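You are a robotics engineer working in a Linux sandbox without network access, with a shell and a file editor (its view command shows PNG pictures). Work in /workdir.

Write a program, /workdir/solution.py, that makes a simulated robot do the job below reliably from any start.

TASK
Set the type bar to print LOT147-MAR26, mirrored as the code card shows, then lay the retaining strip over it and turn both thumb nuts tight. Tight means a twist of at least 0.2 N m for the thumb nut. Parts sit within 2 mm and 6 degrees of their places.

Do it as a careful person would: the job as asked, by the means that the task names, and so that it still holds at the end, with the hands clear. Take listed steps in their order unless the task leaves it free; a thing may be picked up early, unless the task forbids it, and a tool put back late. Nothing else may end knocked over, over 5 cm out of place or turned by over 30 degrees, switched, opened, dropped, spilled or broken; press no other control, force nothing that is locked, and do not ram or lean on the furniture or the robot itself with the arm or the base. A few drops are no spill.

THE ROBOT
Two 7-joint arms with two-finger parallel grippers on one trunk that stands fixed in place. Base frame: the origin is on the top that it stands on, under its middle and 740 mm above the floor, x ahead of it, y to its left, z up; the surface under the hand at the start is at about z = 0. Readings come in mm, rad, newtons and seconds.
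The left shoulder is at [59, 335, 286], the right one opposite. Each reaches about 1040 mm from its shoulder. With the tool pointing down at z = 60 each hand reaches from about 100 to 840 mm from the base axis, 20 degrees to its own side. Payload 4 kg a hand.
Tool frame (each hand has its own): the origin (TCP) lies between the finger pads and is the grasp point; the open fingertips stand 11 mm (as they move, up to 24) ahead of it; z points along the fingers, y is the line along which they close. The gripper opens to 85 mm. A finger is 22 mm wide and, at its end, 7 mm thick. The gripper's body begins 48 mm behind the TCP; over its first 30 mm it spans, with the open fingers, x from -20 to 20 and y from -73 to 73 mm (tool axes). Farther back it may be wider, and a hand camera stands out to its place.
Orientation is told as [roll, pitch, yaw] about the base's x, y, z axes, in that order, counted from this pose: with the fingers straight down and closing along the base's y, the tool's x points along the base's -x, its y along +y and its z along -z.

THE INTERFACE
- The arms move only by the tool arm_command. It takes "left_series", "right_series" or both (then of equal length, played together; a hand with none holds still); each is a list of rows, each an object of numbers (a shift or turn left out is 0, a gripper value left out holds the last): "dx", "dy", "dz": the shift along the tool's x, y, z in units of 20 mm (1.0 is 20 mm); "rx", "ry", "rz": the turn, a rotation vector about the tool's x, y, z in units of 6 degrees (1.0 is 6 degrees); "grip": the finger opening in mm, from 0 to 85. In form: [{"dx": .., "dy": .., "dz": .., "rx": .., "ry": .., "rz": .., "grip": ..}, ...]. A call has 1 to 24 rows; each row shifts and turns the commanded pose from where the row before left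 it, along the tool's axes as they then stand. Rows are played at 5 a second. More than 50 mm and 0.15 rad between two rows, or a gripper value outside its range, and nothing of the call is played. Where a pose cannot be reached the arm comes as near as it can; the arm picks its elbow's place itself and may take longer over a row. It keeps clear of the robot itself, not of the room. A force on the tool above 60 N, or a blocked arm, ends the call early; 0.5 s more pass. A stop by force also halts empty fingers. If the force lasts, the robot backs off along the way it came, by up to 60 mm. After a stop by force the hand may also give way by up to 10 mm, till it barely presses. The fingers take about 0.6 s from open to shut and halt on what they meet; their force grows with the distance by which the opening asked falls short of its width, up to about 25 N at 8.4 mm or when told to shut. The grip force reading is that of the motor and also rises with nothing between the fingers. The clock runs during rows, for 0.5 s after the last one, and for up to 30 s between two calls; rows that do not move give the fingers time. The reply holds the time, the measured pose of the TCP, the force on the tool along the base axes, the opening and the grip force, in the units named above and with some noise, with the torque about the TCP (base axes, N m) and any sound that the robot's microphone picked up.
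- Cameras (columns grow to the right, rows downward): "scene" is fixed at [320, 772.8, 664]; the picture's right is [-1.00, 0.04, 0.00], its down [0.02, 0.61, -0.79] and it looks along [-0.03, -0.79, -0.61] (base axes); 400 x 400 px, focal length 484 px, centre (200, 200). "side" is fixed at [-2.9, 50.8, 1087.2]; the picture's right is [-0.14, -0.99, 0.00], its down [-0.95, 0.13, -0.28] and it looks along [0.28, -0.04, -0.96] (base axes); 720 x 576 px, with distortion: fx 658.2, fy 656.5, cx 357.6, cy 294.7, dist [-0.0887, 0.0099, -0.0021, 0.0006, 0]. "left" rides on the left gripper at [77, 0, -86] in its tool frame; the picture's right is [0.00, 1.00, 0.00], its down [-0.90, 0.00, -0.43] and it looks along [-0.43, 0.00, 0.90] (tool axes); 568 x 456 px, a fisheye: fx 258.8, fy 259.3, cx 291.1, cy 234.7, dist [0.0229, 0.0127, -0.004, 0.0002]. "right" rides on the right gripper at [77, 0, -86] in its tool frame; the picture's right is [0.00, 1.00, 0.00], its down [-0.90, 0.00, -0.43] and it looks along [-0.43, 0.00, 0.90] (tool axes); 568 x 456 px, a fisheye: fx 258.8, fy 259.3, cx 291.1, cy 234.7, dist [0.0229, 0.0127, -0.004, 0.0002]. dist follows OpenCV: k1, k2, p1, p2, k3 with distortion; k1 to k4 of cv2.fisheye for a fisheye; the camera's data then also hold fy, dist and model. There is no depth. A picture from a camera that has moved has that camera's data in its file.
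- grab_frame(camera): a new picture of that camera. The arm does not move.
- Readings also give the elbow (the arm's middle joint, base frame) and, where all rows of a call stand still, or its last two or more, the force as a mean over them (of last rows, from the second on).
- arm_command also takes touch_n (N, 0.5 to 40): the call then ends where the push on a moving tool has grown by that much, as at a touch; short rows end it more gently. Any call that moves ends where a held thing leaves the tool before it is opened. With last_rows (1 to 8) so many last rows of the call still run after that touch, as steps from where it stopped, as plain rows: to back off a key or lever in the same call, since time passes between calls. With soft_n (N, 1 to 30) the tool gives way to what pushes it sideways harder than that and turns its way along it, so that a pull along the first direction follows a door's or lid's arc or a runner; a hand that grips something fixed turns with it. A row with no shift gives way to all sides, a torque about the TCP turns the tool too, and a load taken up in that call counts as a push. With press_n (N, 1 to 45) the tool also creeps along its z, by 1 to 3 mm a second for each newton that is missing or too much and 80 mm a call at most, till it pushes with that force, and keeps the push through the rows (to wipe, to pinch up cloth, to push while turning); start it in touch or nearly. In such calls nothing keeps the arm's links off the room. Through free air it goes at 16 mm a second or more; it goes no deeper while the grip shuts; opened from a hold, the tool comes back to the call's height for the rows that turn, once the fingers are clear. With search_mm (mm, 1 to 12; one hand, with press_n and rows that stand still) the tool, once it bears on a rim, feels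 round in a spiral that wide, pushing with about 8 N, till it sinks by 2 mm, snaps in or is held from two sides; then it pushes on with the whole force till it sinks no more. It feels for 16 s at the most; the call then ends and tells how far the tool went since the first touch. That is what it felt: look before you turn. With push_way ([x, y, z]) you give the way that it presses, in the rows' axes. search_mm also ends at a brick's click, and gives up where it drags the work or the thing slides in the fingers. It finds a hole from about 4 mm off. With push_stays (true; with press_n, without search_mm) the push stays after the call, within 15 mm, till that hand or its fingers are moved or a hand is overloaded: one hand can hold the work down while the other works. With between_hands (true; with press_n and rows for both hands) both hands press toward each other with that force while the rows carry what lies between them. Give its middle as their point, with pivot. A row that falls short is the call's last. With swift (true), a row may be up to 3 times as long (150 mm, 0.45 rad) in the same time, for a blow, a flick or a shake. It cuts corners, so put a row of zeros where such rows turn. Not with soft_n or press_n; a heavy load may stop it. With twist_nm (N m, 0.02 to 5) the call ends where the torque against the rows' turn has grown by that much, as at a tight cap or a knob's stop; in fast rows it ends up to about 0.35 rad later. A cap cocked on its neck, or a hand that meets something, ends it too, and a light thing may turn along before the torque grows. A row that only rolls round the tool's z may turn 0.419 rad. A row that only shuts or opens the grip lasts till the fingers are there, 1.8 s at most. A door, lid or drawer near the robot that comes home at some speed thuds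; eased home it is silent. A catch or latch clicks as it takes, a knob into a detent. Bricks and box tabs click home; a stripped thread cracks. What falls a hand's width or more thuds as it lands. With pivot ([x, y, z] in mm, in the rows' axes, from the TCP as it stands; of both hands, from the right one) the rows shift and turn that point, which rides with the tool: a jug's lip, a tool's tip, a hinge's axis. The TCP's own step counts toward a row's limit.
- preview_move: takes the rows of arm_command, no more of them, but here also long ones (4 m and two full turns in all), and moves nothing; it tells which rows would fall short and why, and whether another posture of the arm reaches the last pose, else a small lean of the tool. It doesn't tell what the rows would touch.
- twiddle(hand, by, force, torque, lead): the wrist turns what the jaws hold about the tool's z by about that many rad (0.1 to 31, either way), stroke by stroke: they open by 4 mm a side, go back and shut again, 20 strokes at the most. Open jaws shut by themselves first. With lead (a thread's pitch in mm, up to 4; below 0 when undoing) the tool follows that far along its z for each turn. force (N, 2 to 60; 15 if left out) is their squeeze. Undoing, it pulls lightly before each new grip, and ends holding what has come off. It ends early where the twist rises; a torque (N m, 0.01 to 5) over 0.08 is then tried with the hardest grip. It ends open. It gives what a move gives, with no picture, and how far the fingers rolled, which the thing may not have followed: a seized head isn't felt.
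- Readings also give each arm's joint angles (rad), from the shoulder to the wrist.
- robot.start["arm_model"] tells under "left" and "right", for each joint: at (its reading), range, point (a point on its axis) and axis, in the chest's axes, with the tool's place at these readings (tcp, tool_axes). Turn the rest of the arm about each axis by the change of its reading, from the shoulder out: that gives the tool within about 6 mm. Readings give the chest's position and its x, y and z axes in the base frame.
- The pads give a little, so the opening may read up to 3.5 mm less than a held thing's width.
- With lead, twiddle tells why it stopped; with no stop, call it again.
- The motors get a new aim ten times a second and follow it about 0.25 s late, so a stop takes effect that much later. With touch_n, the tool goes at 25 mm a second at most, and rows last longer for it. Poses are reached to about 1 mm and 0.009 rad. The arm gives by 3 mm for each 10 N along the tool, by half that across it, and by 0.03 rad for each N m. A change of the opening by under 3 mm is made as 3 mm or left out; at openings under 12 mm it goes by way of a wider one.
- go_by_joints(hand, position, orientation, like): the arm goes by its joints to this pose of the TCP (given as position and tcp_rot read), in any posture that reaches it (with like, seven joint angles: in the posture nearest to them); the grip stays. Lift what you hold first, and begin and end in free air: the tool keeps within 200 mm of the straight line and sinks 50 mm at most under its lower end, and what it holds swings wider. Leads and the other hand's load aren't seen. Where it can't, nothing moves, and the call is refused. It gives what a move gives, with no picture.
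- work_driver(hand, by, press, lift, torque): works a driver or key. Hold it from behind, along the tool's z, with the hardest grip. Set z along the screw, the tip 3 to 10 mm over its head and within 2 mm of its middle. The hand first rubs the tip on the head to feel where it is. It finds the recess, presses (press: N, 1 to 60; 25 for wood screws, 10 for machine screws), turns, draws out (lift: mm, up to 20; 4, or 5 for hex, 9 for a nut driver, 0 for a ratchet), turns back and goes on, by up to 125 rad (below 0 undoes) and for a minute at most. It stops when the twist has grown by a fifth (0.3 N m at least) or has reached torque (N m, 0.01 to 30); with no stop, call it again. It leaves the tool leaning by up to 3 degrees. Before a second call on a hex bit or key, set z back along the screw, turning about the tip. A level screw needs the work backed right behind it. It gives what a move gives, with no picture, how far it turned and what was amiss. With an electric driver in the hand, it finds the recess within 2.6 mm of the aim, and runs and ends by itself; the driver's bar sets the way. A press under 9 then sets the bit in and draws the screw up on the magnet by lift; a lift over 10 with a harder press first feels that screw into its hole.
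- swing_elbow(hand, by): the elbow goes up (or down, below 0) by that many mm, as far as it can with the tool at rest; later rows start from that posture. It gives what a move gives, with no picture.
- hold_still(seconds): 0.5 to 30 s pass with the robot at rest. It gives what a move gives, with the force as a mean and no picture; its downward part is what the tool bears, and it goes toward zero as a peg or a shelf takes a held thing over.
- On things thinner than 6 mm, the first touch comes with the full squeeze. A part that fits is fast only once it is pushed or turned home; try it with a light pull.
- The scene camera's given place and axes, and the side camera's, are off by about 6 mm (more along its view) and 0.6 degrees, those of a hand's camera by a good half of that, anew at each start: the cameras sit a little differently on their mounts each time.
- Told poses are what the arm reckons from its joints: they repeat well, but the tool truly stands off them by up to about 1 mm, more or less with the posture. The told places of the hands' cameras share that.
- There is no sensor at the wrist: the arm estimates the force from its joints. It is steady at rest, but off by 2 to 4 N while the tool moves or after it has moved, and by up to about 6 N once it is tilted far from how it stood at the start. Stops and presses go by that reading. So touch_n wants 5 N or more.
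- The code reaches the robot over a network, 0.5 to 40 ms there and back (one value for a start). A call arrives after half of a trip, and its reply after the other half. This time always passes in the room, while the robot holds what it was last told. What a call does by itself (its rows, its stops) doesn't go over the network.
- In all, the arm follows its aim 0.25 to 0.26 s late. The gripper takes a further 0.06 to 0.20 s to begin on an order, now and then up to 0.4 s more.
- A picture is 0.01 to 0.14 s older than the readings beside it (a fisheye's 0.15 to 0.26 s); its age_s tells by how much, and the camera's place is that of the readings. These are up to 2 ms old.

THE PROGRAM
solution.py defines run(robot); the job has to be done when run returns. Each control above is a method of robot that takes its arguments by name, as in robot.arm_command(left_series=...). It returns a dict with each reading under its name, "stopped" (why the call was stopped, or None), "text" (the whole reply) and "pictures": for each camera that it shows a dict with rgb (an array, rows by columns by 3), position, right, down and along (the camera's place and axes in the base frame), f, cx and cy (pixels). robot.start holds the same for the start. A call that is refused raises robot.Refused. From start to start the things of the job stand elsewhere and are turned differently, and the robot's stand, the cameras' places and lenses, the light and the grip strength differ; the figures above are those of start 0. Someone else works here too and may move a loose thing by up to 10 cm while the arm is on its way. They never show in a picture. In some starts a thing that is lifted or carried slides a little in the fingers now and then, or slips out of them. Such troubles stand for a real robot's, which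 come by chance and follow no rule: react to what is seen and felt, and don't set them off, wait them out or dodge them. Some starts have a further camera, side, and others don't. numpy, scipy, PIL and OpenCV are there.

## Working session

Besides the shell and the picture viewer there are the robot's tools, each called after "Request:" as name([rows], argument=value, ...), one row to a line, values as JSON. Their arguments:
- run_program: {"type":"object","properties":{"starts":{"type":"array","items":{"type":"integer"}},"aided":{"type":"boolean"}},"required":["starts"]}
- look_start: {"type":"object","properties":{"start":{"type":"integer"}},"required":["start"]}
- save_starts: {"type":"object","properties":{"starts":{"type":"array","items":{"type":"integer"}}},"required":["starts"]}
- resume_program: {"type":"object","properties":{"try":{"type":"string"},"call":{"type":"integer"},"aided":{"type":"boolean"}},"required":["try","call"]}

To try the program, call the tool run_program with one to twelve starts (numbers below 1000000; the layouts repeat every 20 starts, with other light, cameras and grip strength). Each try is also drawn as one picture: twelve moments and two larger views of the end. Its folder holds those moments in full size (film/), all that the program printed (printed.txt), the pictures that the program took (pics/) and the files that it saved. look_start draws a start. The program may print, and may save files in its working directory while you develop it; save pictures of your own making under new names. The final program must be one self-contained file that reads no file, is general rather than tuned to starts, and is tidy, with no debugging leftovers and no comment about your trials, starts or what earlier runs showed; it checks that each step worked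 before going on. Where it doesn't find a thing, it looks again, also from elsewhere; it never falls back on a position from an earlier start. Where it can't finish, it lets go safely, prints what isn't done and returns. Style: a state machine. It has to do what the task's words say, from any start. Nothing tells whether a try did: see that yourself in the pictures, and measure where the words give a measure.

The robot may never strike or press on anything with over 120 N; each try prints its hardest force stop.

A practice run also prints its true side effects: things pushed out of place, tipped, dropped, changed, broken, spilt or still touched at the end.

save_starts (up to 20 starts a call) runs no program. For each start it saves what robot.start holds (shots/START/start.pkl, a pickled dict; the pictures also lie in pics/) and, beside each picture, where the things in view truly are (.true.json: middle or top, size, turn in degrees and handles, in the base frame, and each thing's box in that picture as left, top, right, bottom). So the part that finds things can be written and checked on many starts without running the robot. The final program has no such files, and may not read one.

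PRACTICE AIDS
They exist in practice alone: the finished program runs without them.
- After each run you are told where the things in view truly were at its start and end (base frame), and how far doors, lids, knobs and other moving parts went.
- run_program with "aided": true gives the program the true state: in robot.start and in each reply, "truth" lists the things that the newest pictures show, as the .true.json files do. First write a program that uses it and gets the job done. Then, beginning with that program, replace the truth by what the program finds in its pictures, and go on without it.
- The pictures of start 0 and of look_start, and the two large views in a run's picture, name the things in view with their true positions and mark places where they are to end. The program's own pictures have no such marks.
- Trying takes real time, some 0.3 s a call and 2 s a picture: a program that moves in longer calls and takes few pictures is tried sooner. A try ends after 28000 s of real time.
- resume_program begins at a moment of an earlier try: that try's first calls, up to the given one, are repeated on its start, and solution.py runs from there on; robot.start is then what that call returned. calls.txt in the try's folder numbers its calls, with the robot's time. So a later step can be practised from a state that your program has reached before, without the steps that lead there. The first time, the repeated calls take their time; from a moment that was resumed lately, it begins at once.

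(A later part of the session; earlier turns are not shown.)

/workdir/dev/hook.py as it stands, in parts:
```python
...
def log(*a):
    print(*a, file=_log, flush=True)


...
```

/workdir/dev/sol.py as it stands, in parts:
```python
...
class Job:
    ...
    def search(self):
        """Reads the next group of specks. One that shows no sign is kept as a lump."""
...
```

View /workdir/v/a.png

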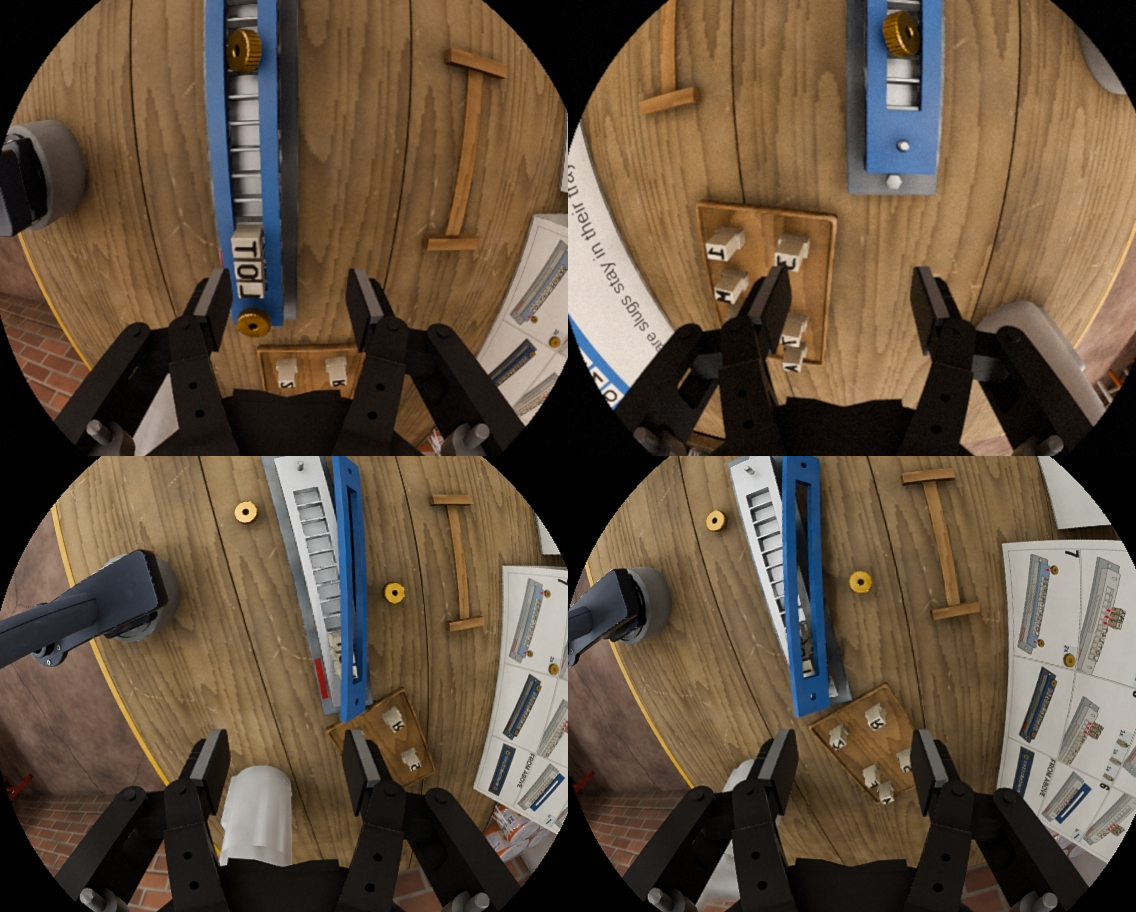

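Request:
run_program(starts=[205,215,225,238,207,209], aided=true)

```text
start 205: the program ran to its end; ended at 1069 s after 511 calls; force stops 0; side effects: none; picture: runs/035_start205/film.png
truly, at the start (base frame, mm): letter l slug middle [301.0, -376.0, 21.0], turned -112.0 degrees; letter o slug middle [248.0, -352.0, 21.0], turned -119.0 degrees; letter t slug middle [242.0, 161.0, 21.0], turned 95.0 degrees; figure one slug middle [304.0, 121.0, 21.0], turned -85.0 degrees; figure four slug middle [211.0, -432.0, 21.0], turned -117.0 degrees; figure seven slug middle [239.0, 205.0, 21.0], turned -90.0 degrees; dash slug middle [293.0, 253.0, 21.0], turned -81.0 degrees; letter m slug middle [300.0, 165.0, 21.0], turned -90.0 degrees; letter a slug middle [236.0, 248.0, 21.0], turned -83.0 degrees; letter r slug middle [319.0, -336.0, 21.0], turned 70.0 degrees; figure two slug middle [267.0, -312.0, 21.0], turned 68.0 degrees; figure six slug middle [297.0, 209.0, 21.0], turned -83.0 degrees; retaining strip middle [395.0, -100.0, 16.0], turned -90.0 degrees; thumb nut middle [312.0, -178.0, 6.0], turned -180.0 degrees; thumb nut middle [425.0, 81.0, 6.0], turned 90.0 degrees; code card middle [612.0, 122.0, 133.0], turned -93.0 degrees
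truly, at the end (base frame, mm): letter l slug middle [215.0, -193.0, 39.0], turned -90.0 degrees; letter o slug middle [215.0, -176.0, 39.0], turned -89.0 degrees; letter t slug middle [215.0, -160.0, 39.0], turned -90.0 degrees; figure one slug middle [215.0, -143.0, 39.0], turned -90.0 degrees; figure four slug middle [215.0, -125.0, 39.0], turned -91.0 degrees; figure seven slug middle [215.0, -109.0, 39.0], turned -90.0 degrees; dash slug middle [215.0, -92.0, 39.0], turned -90.0 degrees; letter m slug middle [215.0, -74.0, 39.0], turned -90.0 degrees; letter a slug middle [215.0, -57.0, 39.0], turned -90.0 degrees; letter r slug middle [215.0, -40.0, 39.0], turned -90.0 degrees; figure two slug middle [215.0, -24.0, 39.0], turned -90.0 degrees; figure six slug middle [215.0, -7.0, 39.0], turned -90.0 degrees; retaining strip middle [215.0, -101.0, 38.0], turned -90.0 degrees; thumb nut middle [215.0, -224.0, 48.0], turned 143.0 degrees; thumb nut middle [215.0, 24.0, 48.0], turned 52.0 degrees; figure five slug middle [282.0, -416.0, 21.0], turned -119.0 degrees
the slug O has shifted in the fingers
the slug T has shifted in the fingers
Done: the type is set and clamped.

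start 215: the program ran to its end; ended at 972 s after 454 calls; force stops 0; side effects: none; picture: runs/035_start215/film.png
truly, at the start (base frame, mm): letter l slug middle [283.0, -347.0, 21.0], turned -92.0 degrees; letter o slug middle [225.0, -342.0, 21.0], turned -99.0 degrees; letter t slug middle [309.0, 190.0, 21.0], turned 89.0 degrees; figure one slug middle [366.0, 144.0, 21.0], turned -91.0 degrees; figure four slug middle [217.0, -429.0, 21.0], turned -97.0 degrees; figure seven slug middle [311.0, 234.0, 21.0], turned -96.0 degrees; dash slug middle [370.0, 276.0, 21.0], turned -87.0 degrees; letter m slug middle [367.0, 188.0, 21.0], turned -96.0 degrees; letter a slug middle [312.0, 278.0, 21.0], turned -89.0 degrees; letter r slug middle [286.0, -303.0, 21.0], turned 90.0 degrees; figure two slug middle [229.0, -298.0, 21.0], turned 88.0 degrees; figure six slug middle [369.0, 232.0, 21.0], turned -89.0 degrees; retaining strip middle [395.0, -50.0, 16.0], turned -90.0 degrees; thumb nut middle [460.0, -12.0, 6.0], turned -125.0 degrees; thumb nut middle [285.0, -109.0, 6.0], turned 68.0 degrees; type leaflet middle [648.0, -286.0, 133.0], turned -95.0 degrees
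truly, at the end (base frame, mm): letter l slug middle [215.0, -143.0, 39.0], turned -90.0 degrees; letter o slug middle [215.0, -126.0, 39.0], turned -90.0 degrees; letter t slug middle [215.0, -109.0, 39.0], turned -90.0 degrees; figure one slug middle [215.0, -93.0, 39.0], turned -90.0 degrees; figure four slug middle [215.0, -75.0, 39.0], turned -90.0 degrees; figure seven slug middle [215.0, -59.0, 39.0], turned -90.0 degrees; dash slug middle [215.0, -42.0, 39.0], turned -90.0 degrees; letter m slug middle [215.0, -25.0, 39.0], turned -90.0 degrees; letter a slug middle [215.0, -8.0, 39.0], turned -90.0 degrees; letter r slug middle [215.0, 9.0, 39.0], turned -90.0 degrees; figure two slug middle [215.0, 26.0, 39.0], turned -90.0 degrees; figure six slug middle [215.0, 44.0, 39.0], turned -90.0 degrees; retaining strip middle [216.0, -50.0, 38.0], turned -90.0 degrees; thumb nut middle [215.0, 74.0, 48.0], turned -73.0 degrees; thumb nut middle [215.0, -174.0, 48.0], turned 12.0 degrees; figure five slug middle [279.0, -391.0, 21.0], turned -99.0 degrees
Done: the type is set and clamped.

start 225: the program ran to its end; ended at 1129 s after 548 calls; force stops 0; side effects: none; picture: runs/035_start225/film.png
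truly, at the start (base frame, mm): letter l slug middle [301.0, -376.0, 21.0], turned -112.0 degrees; letter o slug middle [248.0, -352.0, 21.0], turned -119.0 degrees; letter t slug middle [242.0, 161.0, 21.0], turned 95.0 degrees; figure one slug middle [303.0, 121.0, 21.0], turned -85.0 degrees; figure four slug middle [211.0, -431.0, 21.0], turned -117.0 degrees; figure seven slug middle [239.0, 205.0, 21.0], turned -90.0 degrees; dash slug middle [293.0, 253.0, 21.0], turned -81.0 degrees; letter m slug middle [300.0, 165.0, 21.0], turned -90.0 degrees; letter a slug middle [235.0, 249.0, 21.0], turned -83.0 degrees; letter r slug middle [319.0, -336.0, 21.0], turned 70.0 degrees; figure two slug middle [267.0, -312.0, 21.0], turned 68.0 degrees; figure six slug middle [297.0, 209.0, 21.0], turned -83.0 degrees; retaining strip middle [395.0, -100.0, 16.0], turned -90.0 degrees; thumb nut middle [312.0, -178.0, 6.0], turned -180.0 degrees; thumb nut middle [425.0, 81.0, 6.0], turned 90.0 degrees; code card middle [612.0, 123.0, 133.0], turned -93.0 degrees
truly, at the end (base frame, mm): letter l slug middle [215.0, -194.0, 39.0], turned -90.0 degrees; letter o slug middle [215.0, -177.0, 39.0], turned -90.0 degrees; letter t slug middle [215.0, -159.0, 39.0], turned -90.0 degrees; figure one slug middle [215.0, -143.0, 39.0], turned -90.0 degrees; figure four slug middle [215.0, -125.0, 39.0], turned -90.0 degrees; figure seven slug middle [215.0, -108.0, 39.0], turned -89.0 degrees; dash slug middle [215.0, -92.0, 39.0], turned -90.0 degrees; letter m slug middle [215.0, -75.0, 39.0], turned -90.0 degrees; letter a slug middle [215.0, -57.0, 39.0], turned -90.0 degrees; letter r slug middle [215.0, -41.0, 39.0], turned -90.0 degrees; figure two slug middle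 [215.0, -24.0, 39.0], turned -89.0 degrees; figure six slug middle [215.0, -7.0, 39.0], turned -90.0 degrees; retaining strip middle [215.0, -100.0, 38.0], turned -90.0 degrees; thumb nut middle [215.0, -224.0, 48.0], turned 143.0 degrees; thumb nut middle [215.0, 24.0, 48.0], turned 58.0 degrees; figure five slug middle [282.0, -416.0, 21.0], turned -119.0 degrees
the slug R has shifted in the fingers
the left hand was stopped: stopped in row 7 (left hand): the held thing left the tool; the commanded pose is now the measured one
the retaining strip is not in its place
Done: the type is set and clamped.

start 238: the program ran to its end; ended at 1087 s after 522 calls; force stops 0; side effects: none; picture: runs/035_start238/film.png
truly, at the start (base frame, mm): letter l slug middle [339.0, -234.0, 21.0], turned -65.0 degrees; letter o slug middle [285.0, -255.0, 21.0], turned -72.0 degrees; letter t slug middle [381.0, 280.0, 21.0], turned 91.0 degrees; figure one slug middle [439.0, 236.0, 21.0], turned -89.0 degrees; figure four slug middle [318.0, -337.0, 21.0], turned -70.0 degrees; figure seven slug middle [381.0, 324.0, 21.0], turned -94.0 degrees; dash slug middle [439.0, 368.0, 21.0], turned -85.0 degrees; letter m slug middle [439.0, 280.0, 21.0], turned -94.0 degrees; letter a slug middle [381.0, 368.0, 21.0], turned -87.0 degrees; letter r slug middle [322.0, -193.0, 21.0], turned 117.0 degrees; figure two slug middle [268.0, -215.0, 21.0], turned 115.0 degrees; figure six slug middle [439.0, 324.0, 21.0], turned -87.0 degrees; retaining strip middle [445.0, 50.0, 16.0], turned -90.0 degrees; thumb nut middle [287.0, 280.0, 6.0], turned -137.0 degrees; thumb nut middle [342.0, 109.0, 6.0], turned -165.0 degrees; type leaflet middle [638.0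, -197.0, 133.0], turned -94.0 degrees
truly, at the end (base frame, mm): letter l slug middle [265.0, -44.0, 39.0], turned -90.0 degrees; letter o slug middle [265.0, -26.0, 39.0], turned -90.0 degrees; letter t slug middle [265.0, -10.0, 39.0], turned -90.0 degrees; figure one slug middle [265.0, 7.0, 39.0], turned -90.0 degrees; figure four slug middle [265.0, 25.0, 39.0], turned -90.0 degrees; figure seven slug middle [265.0, 41.0, 39.0], turned -90.0 degrees; dash slug middle [265.0, 58.0, 39.0], turned -90.0 degrees; letter m slug middle [265.0, 75.0, 39.0], turned -90.0 degrees; letter a slug middle [265.0, 93.0, 39.0], turned -90.0 degrees; letter r slug middle [265.0, 110.0, 39.0], turned -90.0 degrees; figure two slug middle [265.0, 127.0, 39.0], turned -90.0 degrees; figure six slug middle [265.0, 144.0, 39.0], turned -90.0 degrees; retaining strip middle [266.0, 50.0, 38.0], turned -90.0 degrees; thumb nut middle [265.0, 174.0, 48.0], turned -176.0 degrees; thumb nut middle [265.0, -74.0, 48.0], turned 164.0 degrees; type tray middle [410.0, 302.0, 5.0], turned -90.0 degrees
the slug L has shifted in the fingers
the slug 6 has shifted in the fingers
the right thumb nut is not in sight
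the right hand was stopped: stopped in row 4 (right hand): the held thing left the tool; the commanded pose is now the measured one
the left thumb nut is not in its place
Done: the type is set and clamped.

start 207: the program ran to its end; ended at 963 s after 457 calls; force stops 0; side effects: none; picture: runs/035_start207/film.png
truly, at the start (base frame, mm): letter l slug middle [286.0, -253.0, 21.0], turned -91.0 degrees; letter o slug middle [228.0, -248.0, 21.0], turned -98.0 degrees; letter t slug middle [303.0, 301.0, 21.0], turned 94.0 degrees; figure one slug middle [363.0, 260.0, 21.0], turned -86.0 degrees; figure four slug middle [222.0, -336.0, 21.0], turned -96.0 degrees; figure seven slug middle [301.0, 345.0, 21.0], turned -91.0 degrees; dash slug middle [356.0, 392.0, 21.0], turned -82.0 degrees; letter m slug middle [361.0, 304.0, 21.0], turned -91.0 degrees; letter a slug middle [298.0, 388.0, 21.0], turned -84.0 degrees; letter r slug middle [290.0, -209.0, 21.0], turned 91.0 degrees; figure two slug middle [232.0, -204.0, 21.0], turned 89.0 degrees; figure six slug middle [358.0, 348.0, 21.0], turned -84.0 degrees; retaining strip middle [395.0, 50.0, 16.0], turned -90.0 degrees; thumb nut middle [458.0, 252.0, 6.0], turned -166.0 degrees; thumb nut middle [287.0, 20.0, 6.0], turned 172.0 degrees; code card middle [618.0, 254.0, 133.0], turned -92.0 degrees
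truly, at the end (base frame, mm): letter l slug middle [215.0, -44.0, 39.0], turned -90.0 degrees; letter o slug middle [215.0, -27.0, 39.0], turned -91.0 degrees; letter t slug middle [215.0, -9.0, 39.0], turned -90.0 degrees; figure one slug middle [215.0, 7.0, 39.0], turned -90.0 degrees; figure four slug middle [215.0, 25.0, 39.0], turned -90.0 degrees; figure seven slug middle [215.0, 42.0, 39.0], turned -90.0 degrees; dash slug middle [215.0, 59.0, 39.0], turned -90.0 degrees; letter m slug middle [215.0, 76.0, 39.0], turned -90.0 degrees; letter a slug middle [215.0, 93.0, 39.0], turned -90.0 degrees; letter r slug middle [215.0, 109.0, 39.0], turned -90.0 degrees; figure two slug middle [215.0, 126.0, 39.0], turned -90.0 degrees; figure six slug middle [215.0, 143.0, 39.0], turned -90.0 degrees; retaining strip middle [215.0, 50.0, 38.0], turned -90.0 degrees; thumb nut middle [215.0, 174.0, 48.0], turned 164.0 degrees; thumb nut middle [215.0, -74.0, 48.0], turned 112.0 degrees; type tray middle [331.0, 324.0, 5.0], turned -87.0 degrees
Done: the type is set and clamped.

start 209: the program ran to its end; ended at 942 s after 437 calls; force stops 0; side effects: none; picture: runs/035_start209/film.png
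truly, at the start (base frame, mm): letter l slug middle [381.0, -331.0, 21.0], turned -68.0 degrees; letter o slug middle [327.0, -350.0, 21.0], turned -75.0 degrees; letter t slug middle [382.0, 206.0, 21.0], turned 87.0 degrees; figure one slug middle [437.0, 158.0, 21.0], turned -93.0 degrees; figure four slug middle [356.0, -433.0, 21.0], turned -73.0 degrees; figure seven slug middle [385.0, 250.0, 21.0], turned -98.0 degrees; dash slug middle [445.0, 290.0, 21.0], turned -89.0 degrees; letter m slug middle [440.0, 202.0, 21.0], turned -98.0 degrees; letter a slug middle [388.0, 294.0, 21.0], turned -91.0 degrees; letter r slug middle [367.0, -289.0, 21.0], turned 114.0 degrees; figure two slug middle [312.0, -308.0, 21.0], turned 112.0 degrees; figure six slug middle [443.0, 246.0, 21.0], turned -91.0 degrees; retaining strip middle [445.0, -50.0, 16.0], turned -90.0 degrees; thumb nut middle [516.0, 62.0, 6.0], turned -136.0 degrees; thumb nut middle [521.0, -102.0, 6.0], turned -131.0 degrees; type leaflet middle [679.0, -285.0, 133.0], turned -85.0 degrees
truly, at the end (base frame, mm): letter l slug middle [265.0, -144.0, 39.0], turned -90.0 degrees; letter o slug middle [265.0, -127.0, 39.0], turned -89.0 degrees; letter t slug middle [265.0, -110.0, 39.0], turned -90.0 degrees; figure one slug middle [265.0, -93.0, 39.0], turned -90.0 degrees; figure four slug middle [265.0, -76.0, 39.0], turned -90.0 degrees; figure seven slug middle [265.0, -58.0, 39.0], turned -90.0 degrees; dash slug middle [265.0, -42.0, 39.0], turned -90.0 degrees; letter m slug middle [265.0, -25.0, 39.0], turned -90.0 degrees; letter a slug middle [265.0, -8.0, 39.0], turned -90.0 degrees; letter r slug middle [265.0, 9.0, 39.0], turned -90.0 degrees; figure two slug middle [265.0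, 26.0, 39.0], turned -90.0 degrees; figure six slug middle [265.0, 43.0, 39.0], turned -90.0 degrees; retaining strip middle [266.0, -51.0, 38.0], turned -90.0 degrees; thumb nut middle [265.0, 74.0, 48.0], turned 170.0 degrees; thumb nut middle [265.0, -174.0, 48.0], turned 173.0 degrees; letter f slug middle [341.0, -391.0, 21.0], turned -70.0 degrees
Done: the type is set and clamped.
```

```bash
cd /workdir/runs; grep -n -B8 -A22 "left the tool" 035_start225/log.txt | cut -c1-250 | tail -42; echo ------; grep -n -B6 -A60 "not in sight" 035_start238/log.txt | cut -c1-230
```

```text
145-      sits True target [215.2, -6.7, 22.0]@-90.0 seen [215.0, -7.0, 22.0]@-88.9
146-321 v86 t561 c0 l check_seat:slug 6 [215.2, -6.7, 22.0]@-90.0 true [([215.0, -7.0, 39.0], -90.0, 0)]
147-      strip [395.8, -99.9, 12.3]@-90.0 [ 0.7 -0.7] 0.93
148-      strip [395.7, -100.1, 12.1]@-90.0 [ 0.4 -0.4] 0.93
149-323 v87 t566 c1 l find_part:retaining strip [395.7, -100.1, 12.0]@-90.0 true [([395.0, -100.0, 16.0], -90.0, 0)]
150-      strip [394.9, -100.2, 12.3]@-90.0 [ 0.2 -0.1] 0.91
151-      in hand exp [395.4, -100.1, 12.4]@-90.0 moved [0.08, 0.47, 0.0] 0.0 true [([395.0, -100.0, 16.0], -90.0, 0)]
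152-327 v89 t572 c0 l pick_up:retaining strip [395.7, -100.1, 36.6]@90.0 final True w 42.2
153:      call 333 arm_command l [250.3, -99.8, 90.5] F [-0.3, -0.4, 0.0] w 0.0 stopped in row 7 (left hand): the held thing left the tool; the commanded pose is now the measured one  
154:   !! Trouble('the left hand was stopped: stopped in row 7 (left hand): the held thing left the tool; the commanded pose is now the measured one')
155-332 v90 t574 c0 l carry:retaining strip 
156-333 v90 t577 c0 l recover:retaining strip 
157-      strip [215.3, -97.6, 34.0]@-90.0 [-0.  0.] 0.58
158-      strip [215.3, -97.6, 34.0]@-90.0 [-0.  0.] 0.58
159-      sits False target [215.4, -100.2, 34.0]@-90.0 seen None
160-      strip [214.1, -98.0, 34.0]@-90.0 [-0.  -0.1] 0.68
161-      strip [214.1, -98.0, 34.0]@-90.0 [-0.  -0.1] 0.68
162-      sits False target [215.4, -100.2, 34.0]@-90.0 seen None
163-336 v90 t580 c1 l check_seat:retaining strip [395.7, -100.1, 12.0]@-90.0 true [([294.0, -99.0, 12.0], -96.0, 22)]
164-340 v92 t595 c8 r survey:retaining strip bar [215.7, -99.8, 0.0]@-90.1 strip [295.2, -100.2, 12.0]@-95.1 nuts ['None', '[425.5, 82.5, 0.0]@-90.1'] specks 3
165-349 v96 t595 c0 r calibrate:retaining strip [('left', [1.64, 0.18, -1.91, -0.28, 0.07, -0.15], '[215.39, -100.24, 0.0]@-89.98'), ('right', [-1.89, 1.24, 0.75, 0.19, 0.08, -0.08], '[215.69, -99.8, 0.0]@-90.06')]
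166-      strip [296.9, -98.7, 8.7]@-95.6 [11.8 -0.3] 0.64
167-      strip [296.3, -99.4, 8.5]@-95.6 [22.   0.1] 0.91
168-349 v96 t608 c1 r find_part:retaining strip [294.8, -99.3, 0.0]@-95.6 true [([294.0, -99.0, 12.0], -96.0, 22)]
169-353 v98 t614 c0 r pick_up:retaining strip [294.8, -99.3, 24.6]@264.4 final False w 41.4
170-      call 359 arm_command r [396.0, -102.3, 36.3] F [-1.7, 1.2, 1.9] w 41.4 stopped in row 7 (right hand): TOUCH  
171-357 v98 t621 c0 r set_down:retaining strip 
172-      strip [393.6, -101.7, 12.1]@-89.6 [-0.9 -0.6] 0.98
173-      strip [394.9, -102.3, 12.6]@-89.8 [4.  0.1] 0.79
174-361 v98 t625 c1 r find_part:retaining strip [394.9, -102.3, 12.0]@-89.8 true [([393.0, -102.0, 16.0], -90.0, 0)]
175-365 v100 t632 c0 r pick_up:retaining strip [394.9, -102.3, 36.6]@270.2 final True w 42.2
176-370 v101 t634 c0 r carry:retaining strip 
------
```

```bash
cd /workdir/runs; grep -n "strip\b.*check_seat\|check_seat:retaining" 035_start238/log.txt | head; tail -75 035_start238/log.txt | cut -c1-240
```

```text
153:307 v88 t504 c0 l check_seat:retaining strip [265.8, 49.2, 34.0]@-90.1 true [([266.0, 50.0, 38.0], -90.0, 0)]
      in hand exp [445.6, 49.0, 12.0]@-90.2 moved [-1.82, 0.28, 0.0] 0.2 true [([445.0, 50.0, 16.0], -90.0, 0)]
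296 v86 t493 c0 l pick_up:retaining strip [445.6, 49.1, 36.6]@89.9 final True w 42.0
      strip [265.2, 49.8, 66.3]@-90.1 [ 0.  -0.2] 0.82
      in hand exp [265.4, 49.7, 66.0]@-90.2 moved [-0.06, 0.12, 0.0] 0.1 true [([265.0, 50.0, 70.0], -90.0, 0)]
301 v87 t495 c0 l carry:retaining strip 
      call 305 arm_command l [266.0, 48.9, 58.9] F [-0.3, 0.8, -4.3] w 42.0 stopped in row 15 (left hand): TOUCH  
303 v88 t503 c0 l put_in:retaining strip 
      strip [265.8, 48.4, 34.0]@-90.2 [-0. -0.] 0.50
      strip [265.8, 48.4, 34.0]@-90.2 [-0. -0.] 0.50
      sits True target [265.8, 49.2, 34.0]@-90.1 seen [265.8, 48.4, 34.0]@-90.2
307 v88 t504 c0 l check_seat:retaining strip [265.8, 49.2, 34.0]@-90.1 true [([266.0, 50.0, 38.0], -90.0, 0)]
309 v89 t516 c1 r search_bar:right thumb nut LOTMARF-1234567 specks 1 lumps []
316 v92 t519 c0 r recover:right thumb nut 
318 v92 t533 c8 l survey:right thumb nut bar [264.7, 50.2, 0.0]@-89.8 strip [265.8, 49.2, 34.0]@-90.1 nuts ['[343.0, 108.0, 0.0]@-89.8', '[289.0, 277.5, 0.0]@-89.8'] specks 4
327 v96 t533 c0 l calibrate:right thumb nut [('left', [1.14, 2.35, -1.27, 0.06, -0.35, 0.06], '[265.81, 49.25, 0.0]@-90.11'), ('right', [3.75, -2.83, 3.0, -0.24, 0.42, 0.03], '[264.68, 50.17, 0.0]@-89.85')]
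      unevenness 0.004
      unevenness 0.006
327 v96 t544 c1 l find_part:right thumb nut [342.5, 109.1, 0.0]@-89.8 true [([287.0, 280.0, 6.0], -137.0, 0), ([342.0, 109.0, 6.0], -165.0, 0)]
      in hand exp [342.2, 109.7, -0.1]@-89.7 moved [0.0, 0.0, 0.0] 0.0 true [([287.0, 280.0, 6.0], -137.0, 0), ([342.0, 109.0, 6.0], -165.0, 1)]
331 v98 t552 c1 l pick_up:right thumb nut [342.5, 109.1, 26.6]@120.2 final True w 25.6
      in hand exp [264.7, -74.2, 66.1]@-85.4 moved [-0.39, 0.22, -0.0] 0.0 true [([287.0, 280.0, 6.0], -137.0, 0), ([265.0, -74.0, 72.0], -160.0, 1)]
336 v99 t554 c1 l carry:right thumb nut 
      call 340 arm_command l [265.0, -74.3, 74.8] F [2.7, 0.6, 0.6] w 25.6 stopped in row 5 (left hand): TOUCH  
338 v100 t558 c0 l put_in:right thumb nut 
340 v100 t672 c0 l run_down:right thumb nut 
      call 375 arm_command l [265.4, -75.4, 68.7] F [1.3, -2.1, -0.3] w 25.6 stopped in row 2 (left hand): the torque grew by the amount asked; the commanded pose is now the measured one  
      call 380 arm_command l [264.9, -73.6, 68.9] F [0.2, 1.1, -1.4] w 25.6 stopped in row 2 (left hand): the torque grew by the amount asked; the commanded pose is now the measured one  
      call 385 arm_command l [265.4, -74.6, 68.1] F [-3.8, 1.5, -0.6] w 26.0 stopped in row 2 (left hand): the torque grew by the amount asked; the commanded pose is now the measured one  
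      call 390 arm_command l [265.3, -74.6, 69.1] F [1.0, 0.7, -1.9] w 26.0 stopped in row 2 (left hand): the torque grew by the amount asked; the commanded pose is now the measured one  
      call 395 arm_command l [265.2, -74.5, 68.3] F [-0.1, -0.8, -1.4] w 26.0 stopped in row 2 (left hand): the torque grew by the amount asked; the commanded pose is now the measured one  
      call 400 arm_command l [265.5, -74.0, 68.5] F [2.9, 0.5, -3.9] w 26.0 stopped in row 8 (left hand): the torque grew by the amount asked; the commanded pose is now the measured one  
373 v100 t771 c0 l tighten:right thumb nut XXXXXX true [([287.0, 280.0, 6.0], -137.0, 0), ([265.0, -74.0, 48.0], 164.0, 0)]
      swing {'hand': 'left', 'by': 100.0} [140.0, 340.1, 699.0] [389.2, 520.8, 329.7] time: 778.8|left_position: [389.2, 520.8, 329.7]|left_tcp_rot: [0.004, -0.002, -3.137]|left_ft_force: [2.7, -0.6, -1.4]|left_ft_torque: [0.18, 0.34, 0.19]
      call 407 swing_elbow l [389.2, 520.8, 329.7] F [2.7, -0.6, -1.4] w 33.2  {'left hand out of reach, approached as far as the arm can': 'row 1'} 
      unevenness 0.004
      unevenness 0.009
405 v101 t787 c1 r find_part:left thumb nut [286.7, 280.1, 0.0]@-89.8 true [([287.0, 280.0, 6.0], -137.0, 0), ([265.0, -74.0, 48.0], 164.0, 0)]
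      in hand exp [287.5, 280.3, 0.7]@-89.7 moved [1.4, 0.01, -0.0] 0.0 true [([287.0, 280.0, 6.0], -137.0, 2), ([265.0, -74.0, 48.0], 164.0, 0)]
      call 417 arm_command r [286.7, 280.5, 75.1] F [-0.2, 1.0, -0.4] w 0.0 stopped in row 4 (right hand): the held thing left the tool; the commanded pose is now the measured one  ('q', [0.976, 1.121, -0.681, 0.916, 0.637, 1.276, 1.621], [
   !! Trouble('the right hand was stopped: stopped in row 4 (right hand): the held thing left the tool; the commanded pose is now the measured one')
412 v103 t794 c1 r pick_up:left thumb nut [286.7, 280.1, 26.6]@360.2 final True w 0.0
417 v104 t797 c0 r recover:left thumb nut 
      sits False target [264.3, 173.7, 48.0]@-504.8 seen None
      sits False target [264.3, 173.7, 48.0]@-504.8 seen None
420 v104 t801 c0 r check_seat:left thumb nut [286.7, 280.1, 0.0]@-89.8 true [([288.0, 280.0, 6.0], -140.0, 0), ([265.0, -74.0, 48.0], 164.0, 0)]
424 v106 t817 c5 l survey:left thumb nut bar [264.7, 50.2, 0.0]@-89.8 strip [265.8, 49.2, 34.0]@-90.1 nuts ['[265.6, -74.3, 48.0]@-85.1', '[292.0, 277.5, 0.0]@-89.8'] specks 3
433 v110 t817 c0 l calibrate:left thumb nut [('left', [1.14, 2.35, -1.27, 0.06, -0.35, 0.06], '[265.81, 49.25, 0.0]@-90.11'), ('right', [3.75, -2.83, 3.0, -0.24, 0.42, 0.03], '[264.68, 50.17, 0.0]@-89.85')]
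      unevenness 0.004
      unevenness 0.013
433 v110 t833 c1 r find_part:left thumb nut [287.2, 279.4, 0.0]@-89.8 true [([288.0, 280.0, 6.0], -140.0, 0), ([265.0, -74.0, 48.0], 164.0, 0)]
439 v112 t840 c0 r pick_up:left thumb nut [287.2, 279.4, 26.6]@300.2 final True w 25.6
444 v113 t842 c0 r carry:left thumb nut 
      call 448 arm_command r [264.9, 173.7, 74.4] F [0.0, 1.5, 1.3] w 25.6 stopped in row 5 (right hand): TOUCH  
446 v114 t845 c0 r put_in:left thumb nut 
448 v114 t958 c0 r run_down:left thumb nut 
      call 483 arm_command r [264.6, 173.8, 68.7] F [-1.0, 2.0, -0.3] w 25.6 stopped in row 3 (right hand): the torque grew by the amount asked; the commanded pose is now the measured one  
      call 488 arm_command r [264.5, 173.7, 68.6] F [1.2, 0.0, 0.5] w 25.6 stopped in row 4 (right hand): the torque grew by the amount asked; the commanded pose is now the measured one  ('q', [0.67, 1.091, -1.079, 1.44, 0.995, 1.21, 0.066]
      call 493 arm_command r [264.7, 174.2, 68.5] F [0.2, 1.6, -1.2] w 25.6 stopped in row 3 (right hand): the torque grew by the amount asked; the commanded pose is now the measured one  ('q', [0.627, 1.19, -1.255, 1.44, 1.143, 1.328, -0.0
      call 503 arm_command r [264.7, 173.7, 68.7] F [-0.2, 2.1, -0.2] w 26.0 stopped in row 2 (right hand): the torque grew by the amount asked; the commanded pose is now the measured one  ('q', [0.607, 1.271, -1.381, 1.436, 1.246, 1.429, 0
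      call 506 arm_command r [264.3, 173.9, 68.9] F [0.1, 1.5, -0.3] w 32.8   ('q', [0.6, 1.312, -1.445, 1.438, 1.295, 1.478, 0.182], [401.0, -110.1, 399.1])
      call 507 arm_command r [264.5, 174.0, 68.9] F [1.2, 2.5, -0.3] w 25.6   ('q', [0.6, 1.312, -1.443, 1.436, 1.293, 1.478, 0.182], [401.0, -110.1, 399.1])
      call 508 arm_command r [264.3, 174.3, 68.8] F [-0.7, 0.9, -0.1] w 25.6 stopped in row 2 (right hand): the torque grew by the amount asked; the commanded pose is now the measured one  ('q', [0.6, 1.304, -1.431, 1.438, 1.286, 1.468, 0.1
      call 510 arm_command r [264.3, 174.0, 68.4] F [0.1, 0.9, -1.3] w 32.8   ('q', [0.602, 1.328, -1.466, 1.436, 1.314, 1.501, 0.175], [401.8, -108.8, 393.0])
      call 511 arm_command r [264.4, 173.8, 68.4] F [-1.0, 0.7, -0.4] w 32.8   ('q', [0.6, 1.34, -1.485, 1.438, 1.333, 1.518, 0.162], [402.9, -107.9, 388.0])
      call 512 arm_command r [264.5, 173.8, 68.5] F [-1.0, 0.5, -0.4] w 25.6   ('q', [0.6, 1.34, -1.485, 1.438, 1.332, 1.518, 0.161], [402.9, -107.9, 388.0])
      call 513 arm_command r [264.4, 173.9, 68.3] F [-1.0, 1.8, -0.8] w 25.6 stopped in row 5 (right hand): the torque grew by the amount asked; the commanded pose is now the measured one  ('q', [0.604, 1.306, -1.431, 1.438, 1.29, 1.473, -0
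      call 514 arm_command r [264.3, 173.9, 68.6] F [-0.7, 0.8, -1.4] w 32.8   ('q', [0.6, 1.337, -1.482, 1.44, 1.33, 1.515, 0.164], [403.0, -108.9, 389.3])
      call 515 arm_command r [264.3, 173.8, 68.8] F [-2.1, 1.8, -0.5] w 32.8   ('q', [0.6, 1.354, -1.506, 1.436, 1.346, 1.536, 0.166], [404.0, -108.0, 383.0])
      call 516 arm_command r [264.9, 173.7, 69.2] F [0.5, 0.7, -2.0] w 32.8   ('q', [0.6, 1.368, -1.531, 1.433, 1.365, 1.559, 0.162], [406.1, -108.1, 375.9])
481 v114 t1076 c0 r tighten:left thumb nut XXX.XXX true [([265.0, 174.0, 48.0], -176.0, 0), ([265.0, -74.0, 48.0], 164.0, 0)]
      swing {'hand': 'right', 'by': 125.79171947215502} [97.1, -420.8, 694.9] [390.7, -520.0, 330.1] 
      swing {'hand': 'right', 'by': 100.0} [116.1, -380.0, 700.0] [390.7, -520.1, 330.1] 
      call 522 swing_elbow r [390.7, -520.1, 330.1] F [0.2, 0.6, -0.1] w 32.8  {'right hand out of reach, approached as far as the arm can': 'row 1'} 
518 v115 t1087 c0 r finish: 
elbows right min y ('r', 103.8, -634.0, 573.9, 389.8, -520.4, 330.3) left max y ('l', 220.2, 369.1, 673.0, 379.0, 434.8, 99.7)
```

```bash
cd /workdir/runs; python - <<'E'
import re,glob
for f in sorted(glob.glob('0[2-3]*/log.txt')):
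    zs=[]
    for l in open(f):
        m=re.search(r"\('q', \[.*?\], \[(.*?)\]\)",l)
        if m: zs.append([float(x) for x in m.group(1).split(',')])
    if zs:
        e=min(zs,key=lambda e:e[2])
        if e[2]<450: print(f,e)
E
cat /workdir/src/f_plan.py
```

```text
020_start60/log.txt [209.1, -723.0, 307.9]
021_start60/log.txt [327.0, -644.9, 365.0]
021_start66/log.txt [386.0, -587.0, 355.0]
022_start101/log.txt [0.1, -62.1, 428.0]
022_start102/log.txt [271.0, -15.9, 399.9]
022_start104/log.txt [443.9, -186.2, 382.0]
022_start107/log.txt [388.0, -89.0, 391.9]
022_start108/log.txt [-7.9, -70.2, 396.8]
023_start69/log.txt [116.0, 83.1, 345.9]
023_start70/log.txt [426.1, -526.0, 356.9]
024_start0/log.txt [337.3, -24.8, 370.0]
027_start77/log.txt [295.9, 0.9, 402.1]
028_start56/log.txt [390.9, -95.0, 398.9]
028_start57/log.txt [424.0, -190.0, 444.0]
028_start58/log.txt [403.1, -108.0, 387.1]
028_start59/log.txt [430.1, -156.1, 385.8]
028_start96/log.txt [383.9, -99.0, 424.0]
028_start99/log.txt [418.0, -161.0, 428.8]
029_start83/log.txt [231.0, -26.9, 428.2]
034_start83/log.txt [250.0, 17.9, 427.0]
035_start207/log.txt [389.0, -88.1, 387.9]
035_start209/log.txt [441.8, -186.1, 388.0]
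035_start238/log.txt [406.1, -108.1, 375.9]


# ---------------------------------------------------------------- planning

TRAVEL_HEIGHTS, TRAVEL_GAP = (0.0, 90.0, 120.0, 160.0, 200.0, 250.0, 300.0, 350.0), 8.0
HOVER = POCKET_FLOOR + SLUG_HIGH + 10.0
TURNING_TILTS = (56.0, 47.0)


@dataclass(frozen=True, eq=False)
class Plan:
    """A grasp and the place to which it brings the part: its own, or a spot from which it is taken anew."""
    cost: float
    grasp: Grasp
    target: Place
    final: bool


def thinned(poses, step=36.0, turn=8.4):
    """As few of the poses as keep the steps between them within that shift and turn; the first is left out."""
    kept = [poses[0]]
    for pose, following in zip(poses[1:], poses[2:]):
        if (np.linalg.norm(following.p - kept[-1].p) > step
                or math.hypot(following.yaw - kept[-1].yaw, following.tilt - kept[-1].tilt) > turn):
            kept.append(pose)
    return kept[1:] + [poses[-1]]


class Planner:
    """Chooses routes, places to look from and grasps."""

    def __init__(self, scene):
        self.scene = scene

    def is_free(self, arm, pose, opening=60.0):
        return (arm.reaches(pose) and not arm.has_failed_near(pose)
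                and self.scene.travel_gap(hull_points([pose], opening), arm) > TRAVEL_GAP)

    def route(self, arm, goal, opening, load=None):
        """Poses that lead up as far as needed, across and down to the goal."""
        for height in TRAVEL_HEIGHTS:
            start, end = arm.pose.at_least(height), goal.at_least(height)
            across = [start, *line(start, arm.eased(start), 9.0), *map(arm.eased, line(start, end, 9.0, 2.75)),
                      *line(arm.eased(end), end, 9.0)]
            if (all(arm.reaches(pose, 4.0) for pose in across)
                    and self.scene.travel_gap(hull_points(across, opening, load), arm) > TRAVEL_GAP):
                up = line(arm.pose, start, 30.0) + [start] if start.p[2] > arm.pose.p[2] + 1 else []
                down = [end] + line(end, goal, 30.0) if end.p[2] > goal.p[2] + 1 else []
                return up + thinned(across) + down + [goal] * 2
        raise NoWay(f"the {arm.name} hand has no free way")

    def overlooks(self, arm, point, height, yaws):
        """Free poses with the camera about over a point, the best first."""
        for rise, behind, yaw, aside in itertools.product((0, 40, 90), (10, -30, 50, 90), yaws, (0, -60, 60)):
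            shift = Pose(point, yaw).axes @ [behind - CAMERA_AT[0], aside, 0]
            pose = arm.wound(Pose((point + shift) * [1, 1, 0] + (height + rise) * UP, yaw))
            if self.is_free(arm, pose):
                yield pose

    def first_look(self, part, grasp):
        """A pose from which the camera looks down on the part; another one after each trouble with it."""
        yaws = grasp.pose.yaw + np.array([0.0, 90.0, -90.0])
        poses = list(itertools.islice(self.overlooks(grasp.arm, part.place.p, part.look_height, yaws), 1 + part.troubles % 5))
        if not poses:
            raise Trouble(f"no hand can look at the {part.name}")
        return poses[-1]

    def second_look(self, part, arm, grasp, first):
        """A pose, over the grasp where that can be, from which the camera sees the part at another angle."""
        def slope(camera):
            ray = camera - part.place.p - part.high * UP
            return ray / ray[2]

        yaws = arm.pose.yaw + np.array([0.0, 90.0, -90.0])
        over = [] if grasp.pose.tilt or grasp.arm is not arm else [grasp.pose.at_least(height) for height in (75.0, 95.0, 120.0)]
        for pose in itertools.chain(over, self.overlooks(arm, part.place.p, 95.0, yaws)):
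            if (self.is_free(arm, pose, grasp.width + part.finger_room)
                    and apart(slope(pose.p + pose.axes @ CAMERA_AT), slope(first.place)) > 0.3):
                return pose
        raise Trouble(f"no hand can look at the {part.name}")

    def pose_cost(self, part, grasp, pose, swing=0.0):
        """How awkward it is to come down to a pose and to turn there; infinite where it cannot be done."""
        arm, opening = grasp.arm, grasp.width + part.finger_room
        poses = [pose] + [replace(pose, yaw=pose.yaw - turn) for turn in np.arange(swing, 0, -20)]
        if not all(arm.reaches(each) for each in poses) or not self.is_free(arm, pose.at_least(120.0 - 30 * (abs(pose.tilt) > 30)), opening):
            return math.inf
        gap = self.scene.tall_gap(hull_points(poses, opening), arm)
        return max(arm.strain(each) for each in poses) + max(0.0, 1 - gap / 25) ** 2 if gap > 3 else math.inf

    def grasp_cost(self, part, grasp, present):
        arm, cost, failures = grasp.arm, self.pose_cost(part, grasp, grasp.pose), self.scene.failures_near(grasp.pose)
        if cost == math.inf or failures > 1:
            return math.inf
        gap = self.scene.low_gap(hull_points([grasp.pose], grasp.width + part.finger_room), part)
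        cost += 3 * max(0.0, 1 - gap / 8) ** 2 + abs(grasp.pose.tilt) / 30 + 2 * failures if gap > 0.5 else math.inf
        return cost + (abs(grasp.pose.yaw - arm.pose.yaw) / 900 if arm is present else 0.3) - arm.side * part.place.p[1] / 1000

    def direct(self, part, present):
        """The best plan that puts the part in its place at once, or None."""
        plans = []
        for grasp in (grasp for arm in self.scene.arms for grasp in part.grasps(arm)):
            cost = self.grasp_cost(part, grasp, present)
            for target in part.targets(grasp) if cost < math.inf else []:
                pose = grasp.pose_for(target)
                turning = abs(pose.yaw - grasp.pose.yaw) / 900
                plans.append(Plan(cost + turning + self.pose_cost(part, grasp, pose, part.swing), grasp, target, True))
        return min((plan for plan in plans if plan.cost < math.inf), key=lambda plan: plan.cost, default=None)

    def by_way_of_spot(self, part, present):
        """The best plan that brings the part to a free spot from which it can be put in its place, or None."""
        grasps = [(self.grasp_cost(part, grasp, present), grasp) for arm in self.scene.arms for grasp in part.other_grasps(arm)]
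        best = sorted((pair for pair in grasps if pair[0] < math.inf), key=lambda pair: pair[0])[:8]
        return self.to_spot(part, [grasp for _, grasp in best], present) if best else None

    def spots(self, part, in_line=None):
        """Free places to set the part down on, the best first. They are square to the bar, or in line with these arms."""
        bar = self.scene.bar
        if part is self.scene.strip:
            return [Place(self.scene.rest.p, bar.yaw + turn) for turn in (0.0, 180.0)]
        points = [point for point in bar.shifted(y=160.0).point(grid(270, 90, 30)).reshape(-1, 3) if self.scene.is_bare(point, part)]
        points.sort(key=lambda point: apart(point, part.place.p) + 2 * abs(point[1]))
        if in_line:
            return [Place(point, arm.bearing(point) + turn) for turn in (180.0, 160.0, 200.0) for point in points for arm in in_line]
        return [Place(point, bar.yaw + turn) for turns in ((0.0, 180.0, 90.0, -90.0), (15.0, 165.0, 30.0, 150.0))
                for point in points for turn in turns]

    def has_room(self, part, grasp, target):
        """Whether the hand can come down, with this hold, to the part at that place."""
        pose = grasp.pose_for(target)
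        return (self.pose_cost(part, grasp, pose) < 0.5
                and self.scene.low_gap(hull_points([pose], grasp.width + part.release_room), part) > 1.5 + abs(pose.tilt) / 15)

    def to_spot(self, part, grasps, present):
        """A plan with one of these grasps for the best spot at which the part is handy, or None."""
        for target in self.spots(part, self.scene.arms if isinstance(part, Fallen) and not part.is_upright else None):
            grasp = next((grasp for grasp in grasps if self.has_room(part, grasp, target)), None)
            if grasp is not None and self.is_handy(part, target, present):
                return Plan(0.0, grasp, target, False)
        return None

    def turning(self, fallen):
        """For a fallen part that lies in line with an arm: the tilted grasp, the part in its next posture and the plan
        to set it down so. Else None."""
        for tilt, arm in itertools.product(TURNING_TILTS, self.scene.arms):
            grasp, turned, hold = fallen.turning(arm, tilt)
            if abs(arm.twist(grasp.pose)) < 45 and not self.scene.failures_near(grasp.pose) and self.has_room(fallen, grasp, fallen.place):
                for spot in self.spots(turned, [arm]):
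                    if self.has_room(turned, hold, spot):
                        return grasp, turned, Plan(0.0, hold, spot, False)
        return None

    def is_handy(self, part, place, present):
        """Whether the part could be put in at once, or stood up, if it were at that place."""
        if isinstance(part, Fallen):
            return part.is_upright or self.turning(Fallen(part.posture, place)) is not None
        actual, part.place = part.place, place
        plan = self.direct(part, present)
        part.place = actual
        return plan is not None

    def likely_grasp(self, part, present):
        """The grasp by which the looks at a part are chosen while its place is still rough."""
        plan = self.direct(part, present) or self.by_way_of_spot(part, present)
        nearer = max(self.scene.arms, key=lambda arm: arm.side * part.place.p[1])
        return plan.grasp if plan else part.grasp(nearer, 180.0 * (nearer.side > 0), 0.0, part.size[1])

    def plan(self, part, present):
        plan = self.direct(part, present) or self.by_way_of_spot(part, present)
        if plan is None:
            raise Trouble(f"no hand can take the {part.name}")
        return plan
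```

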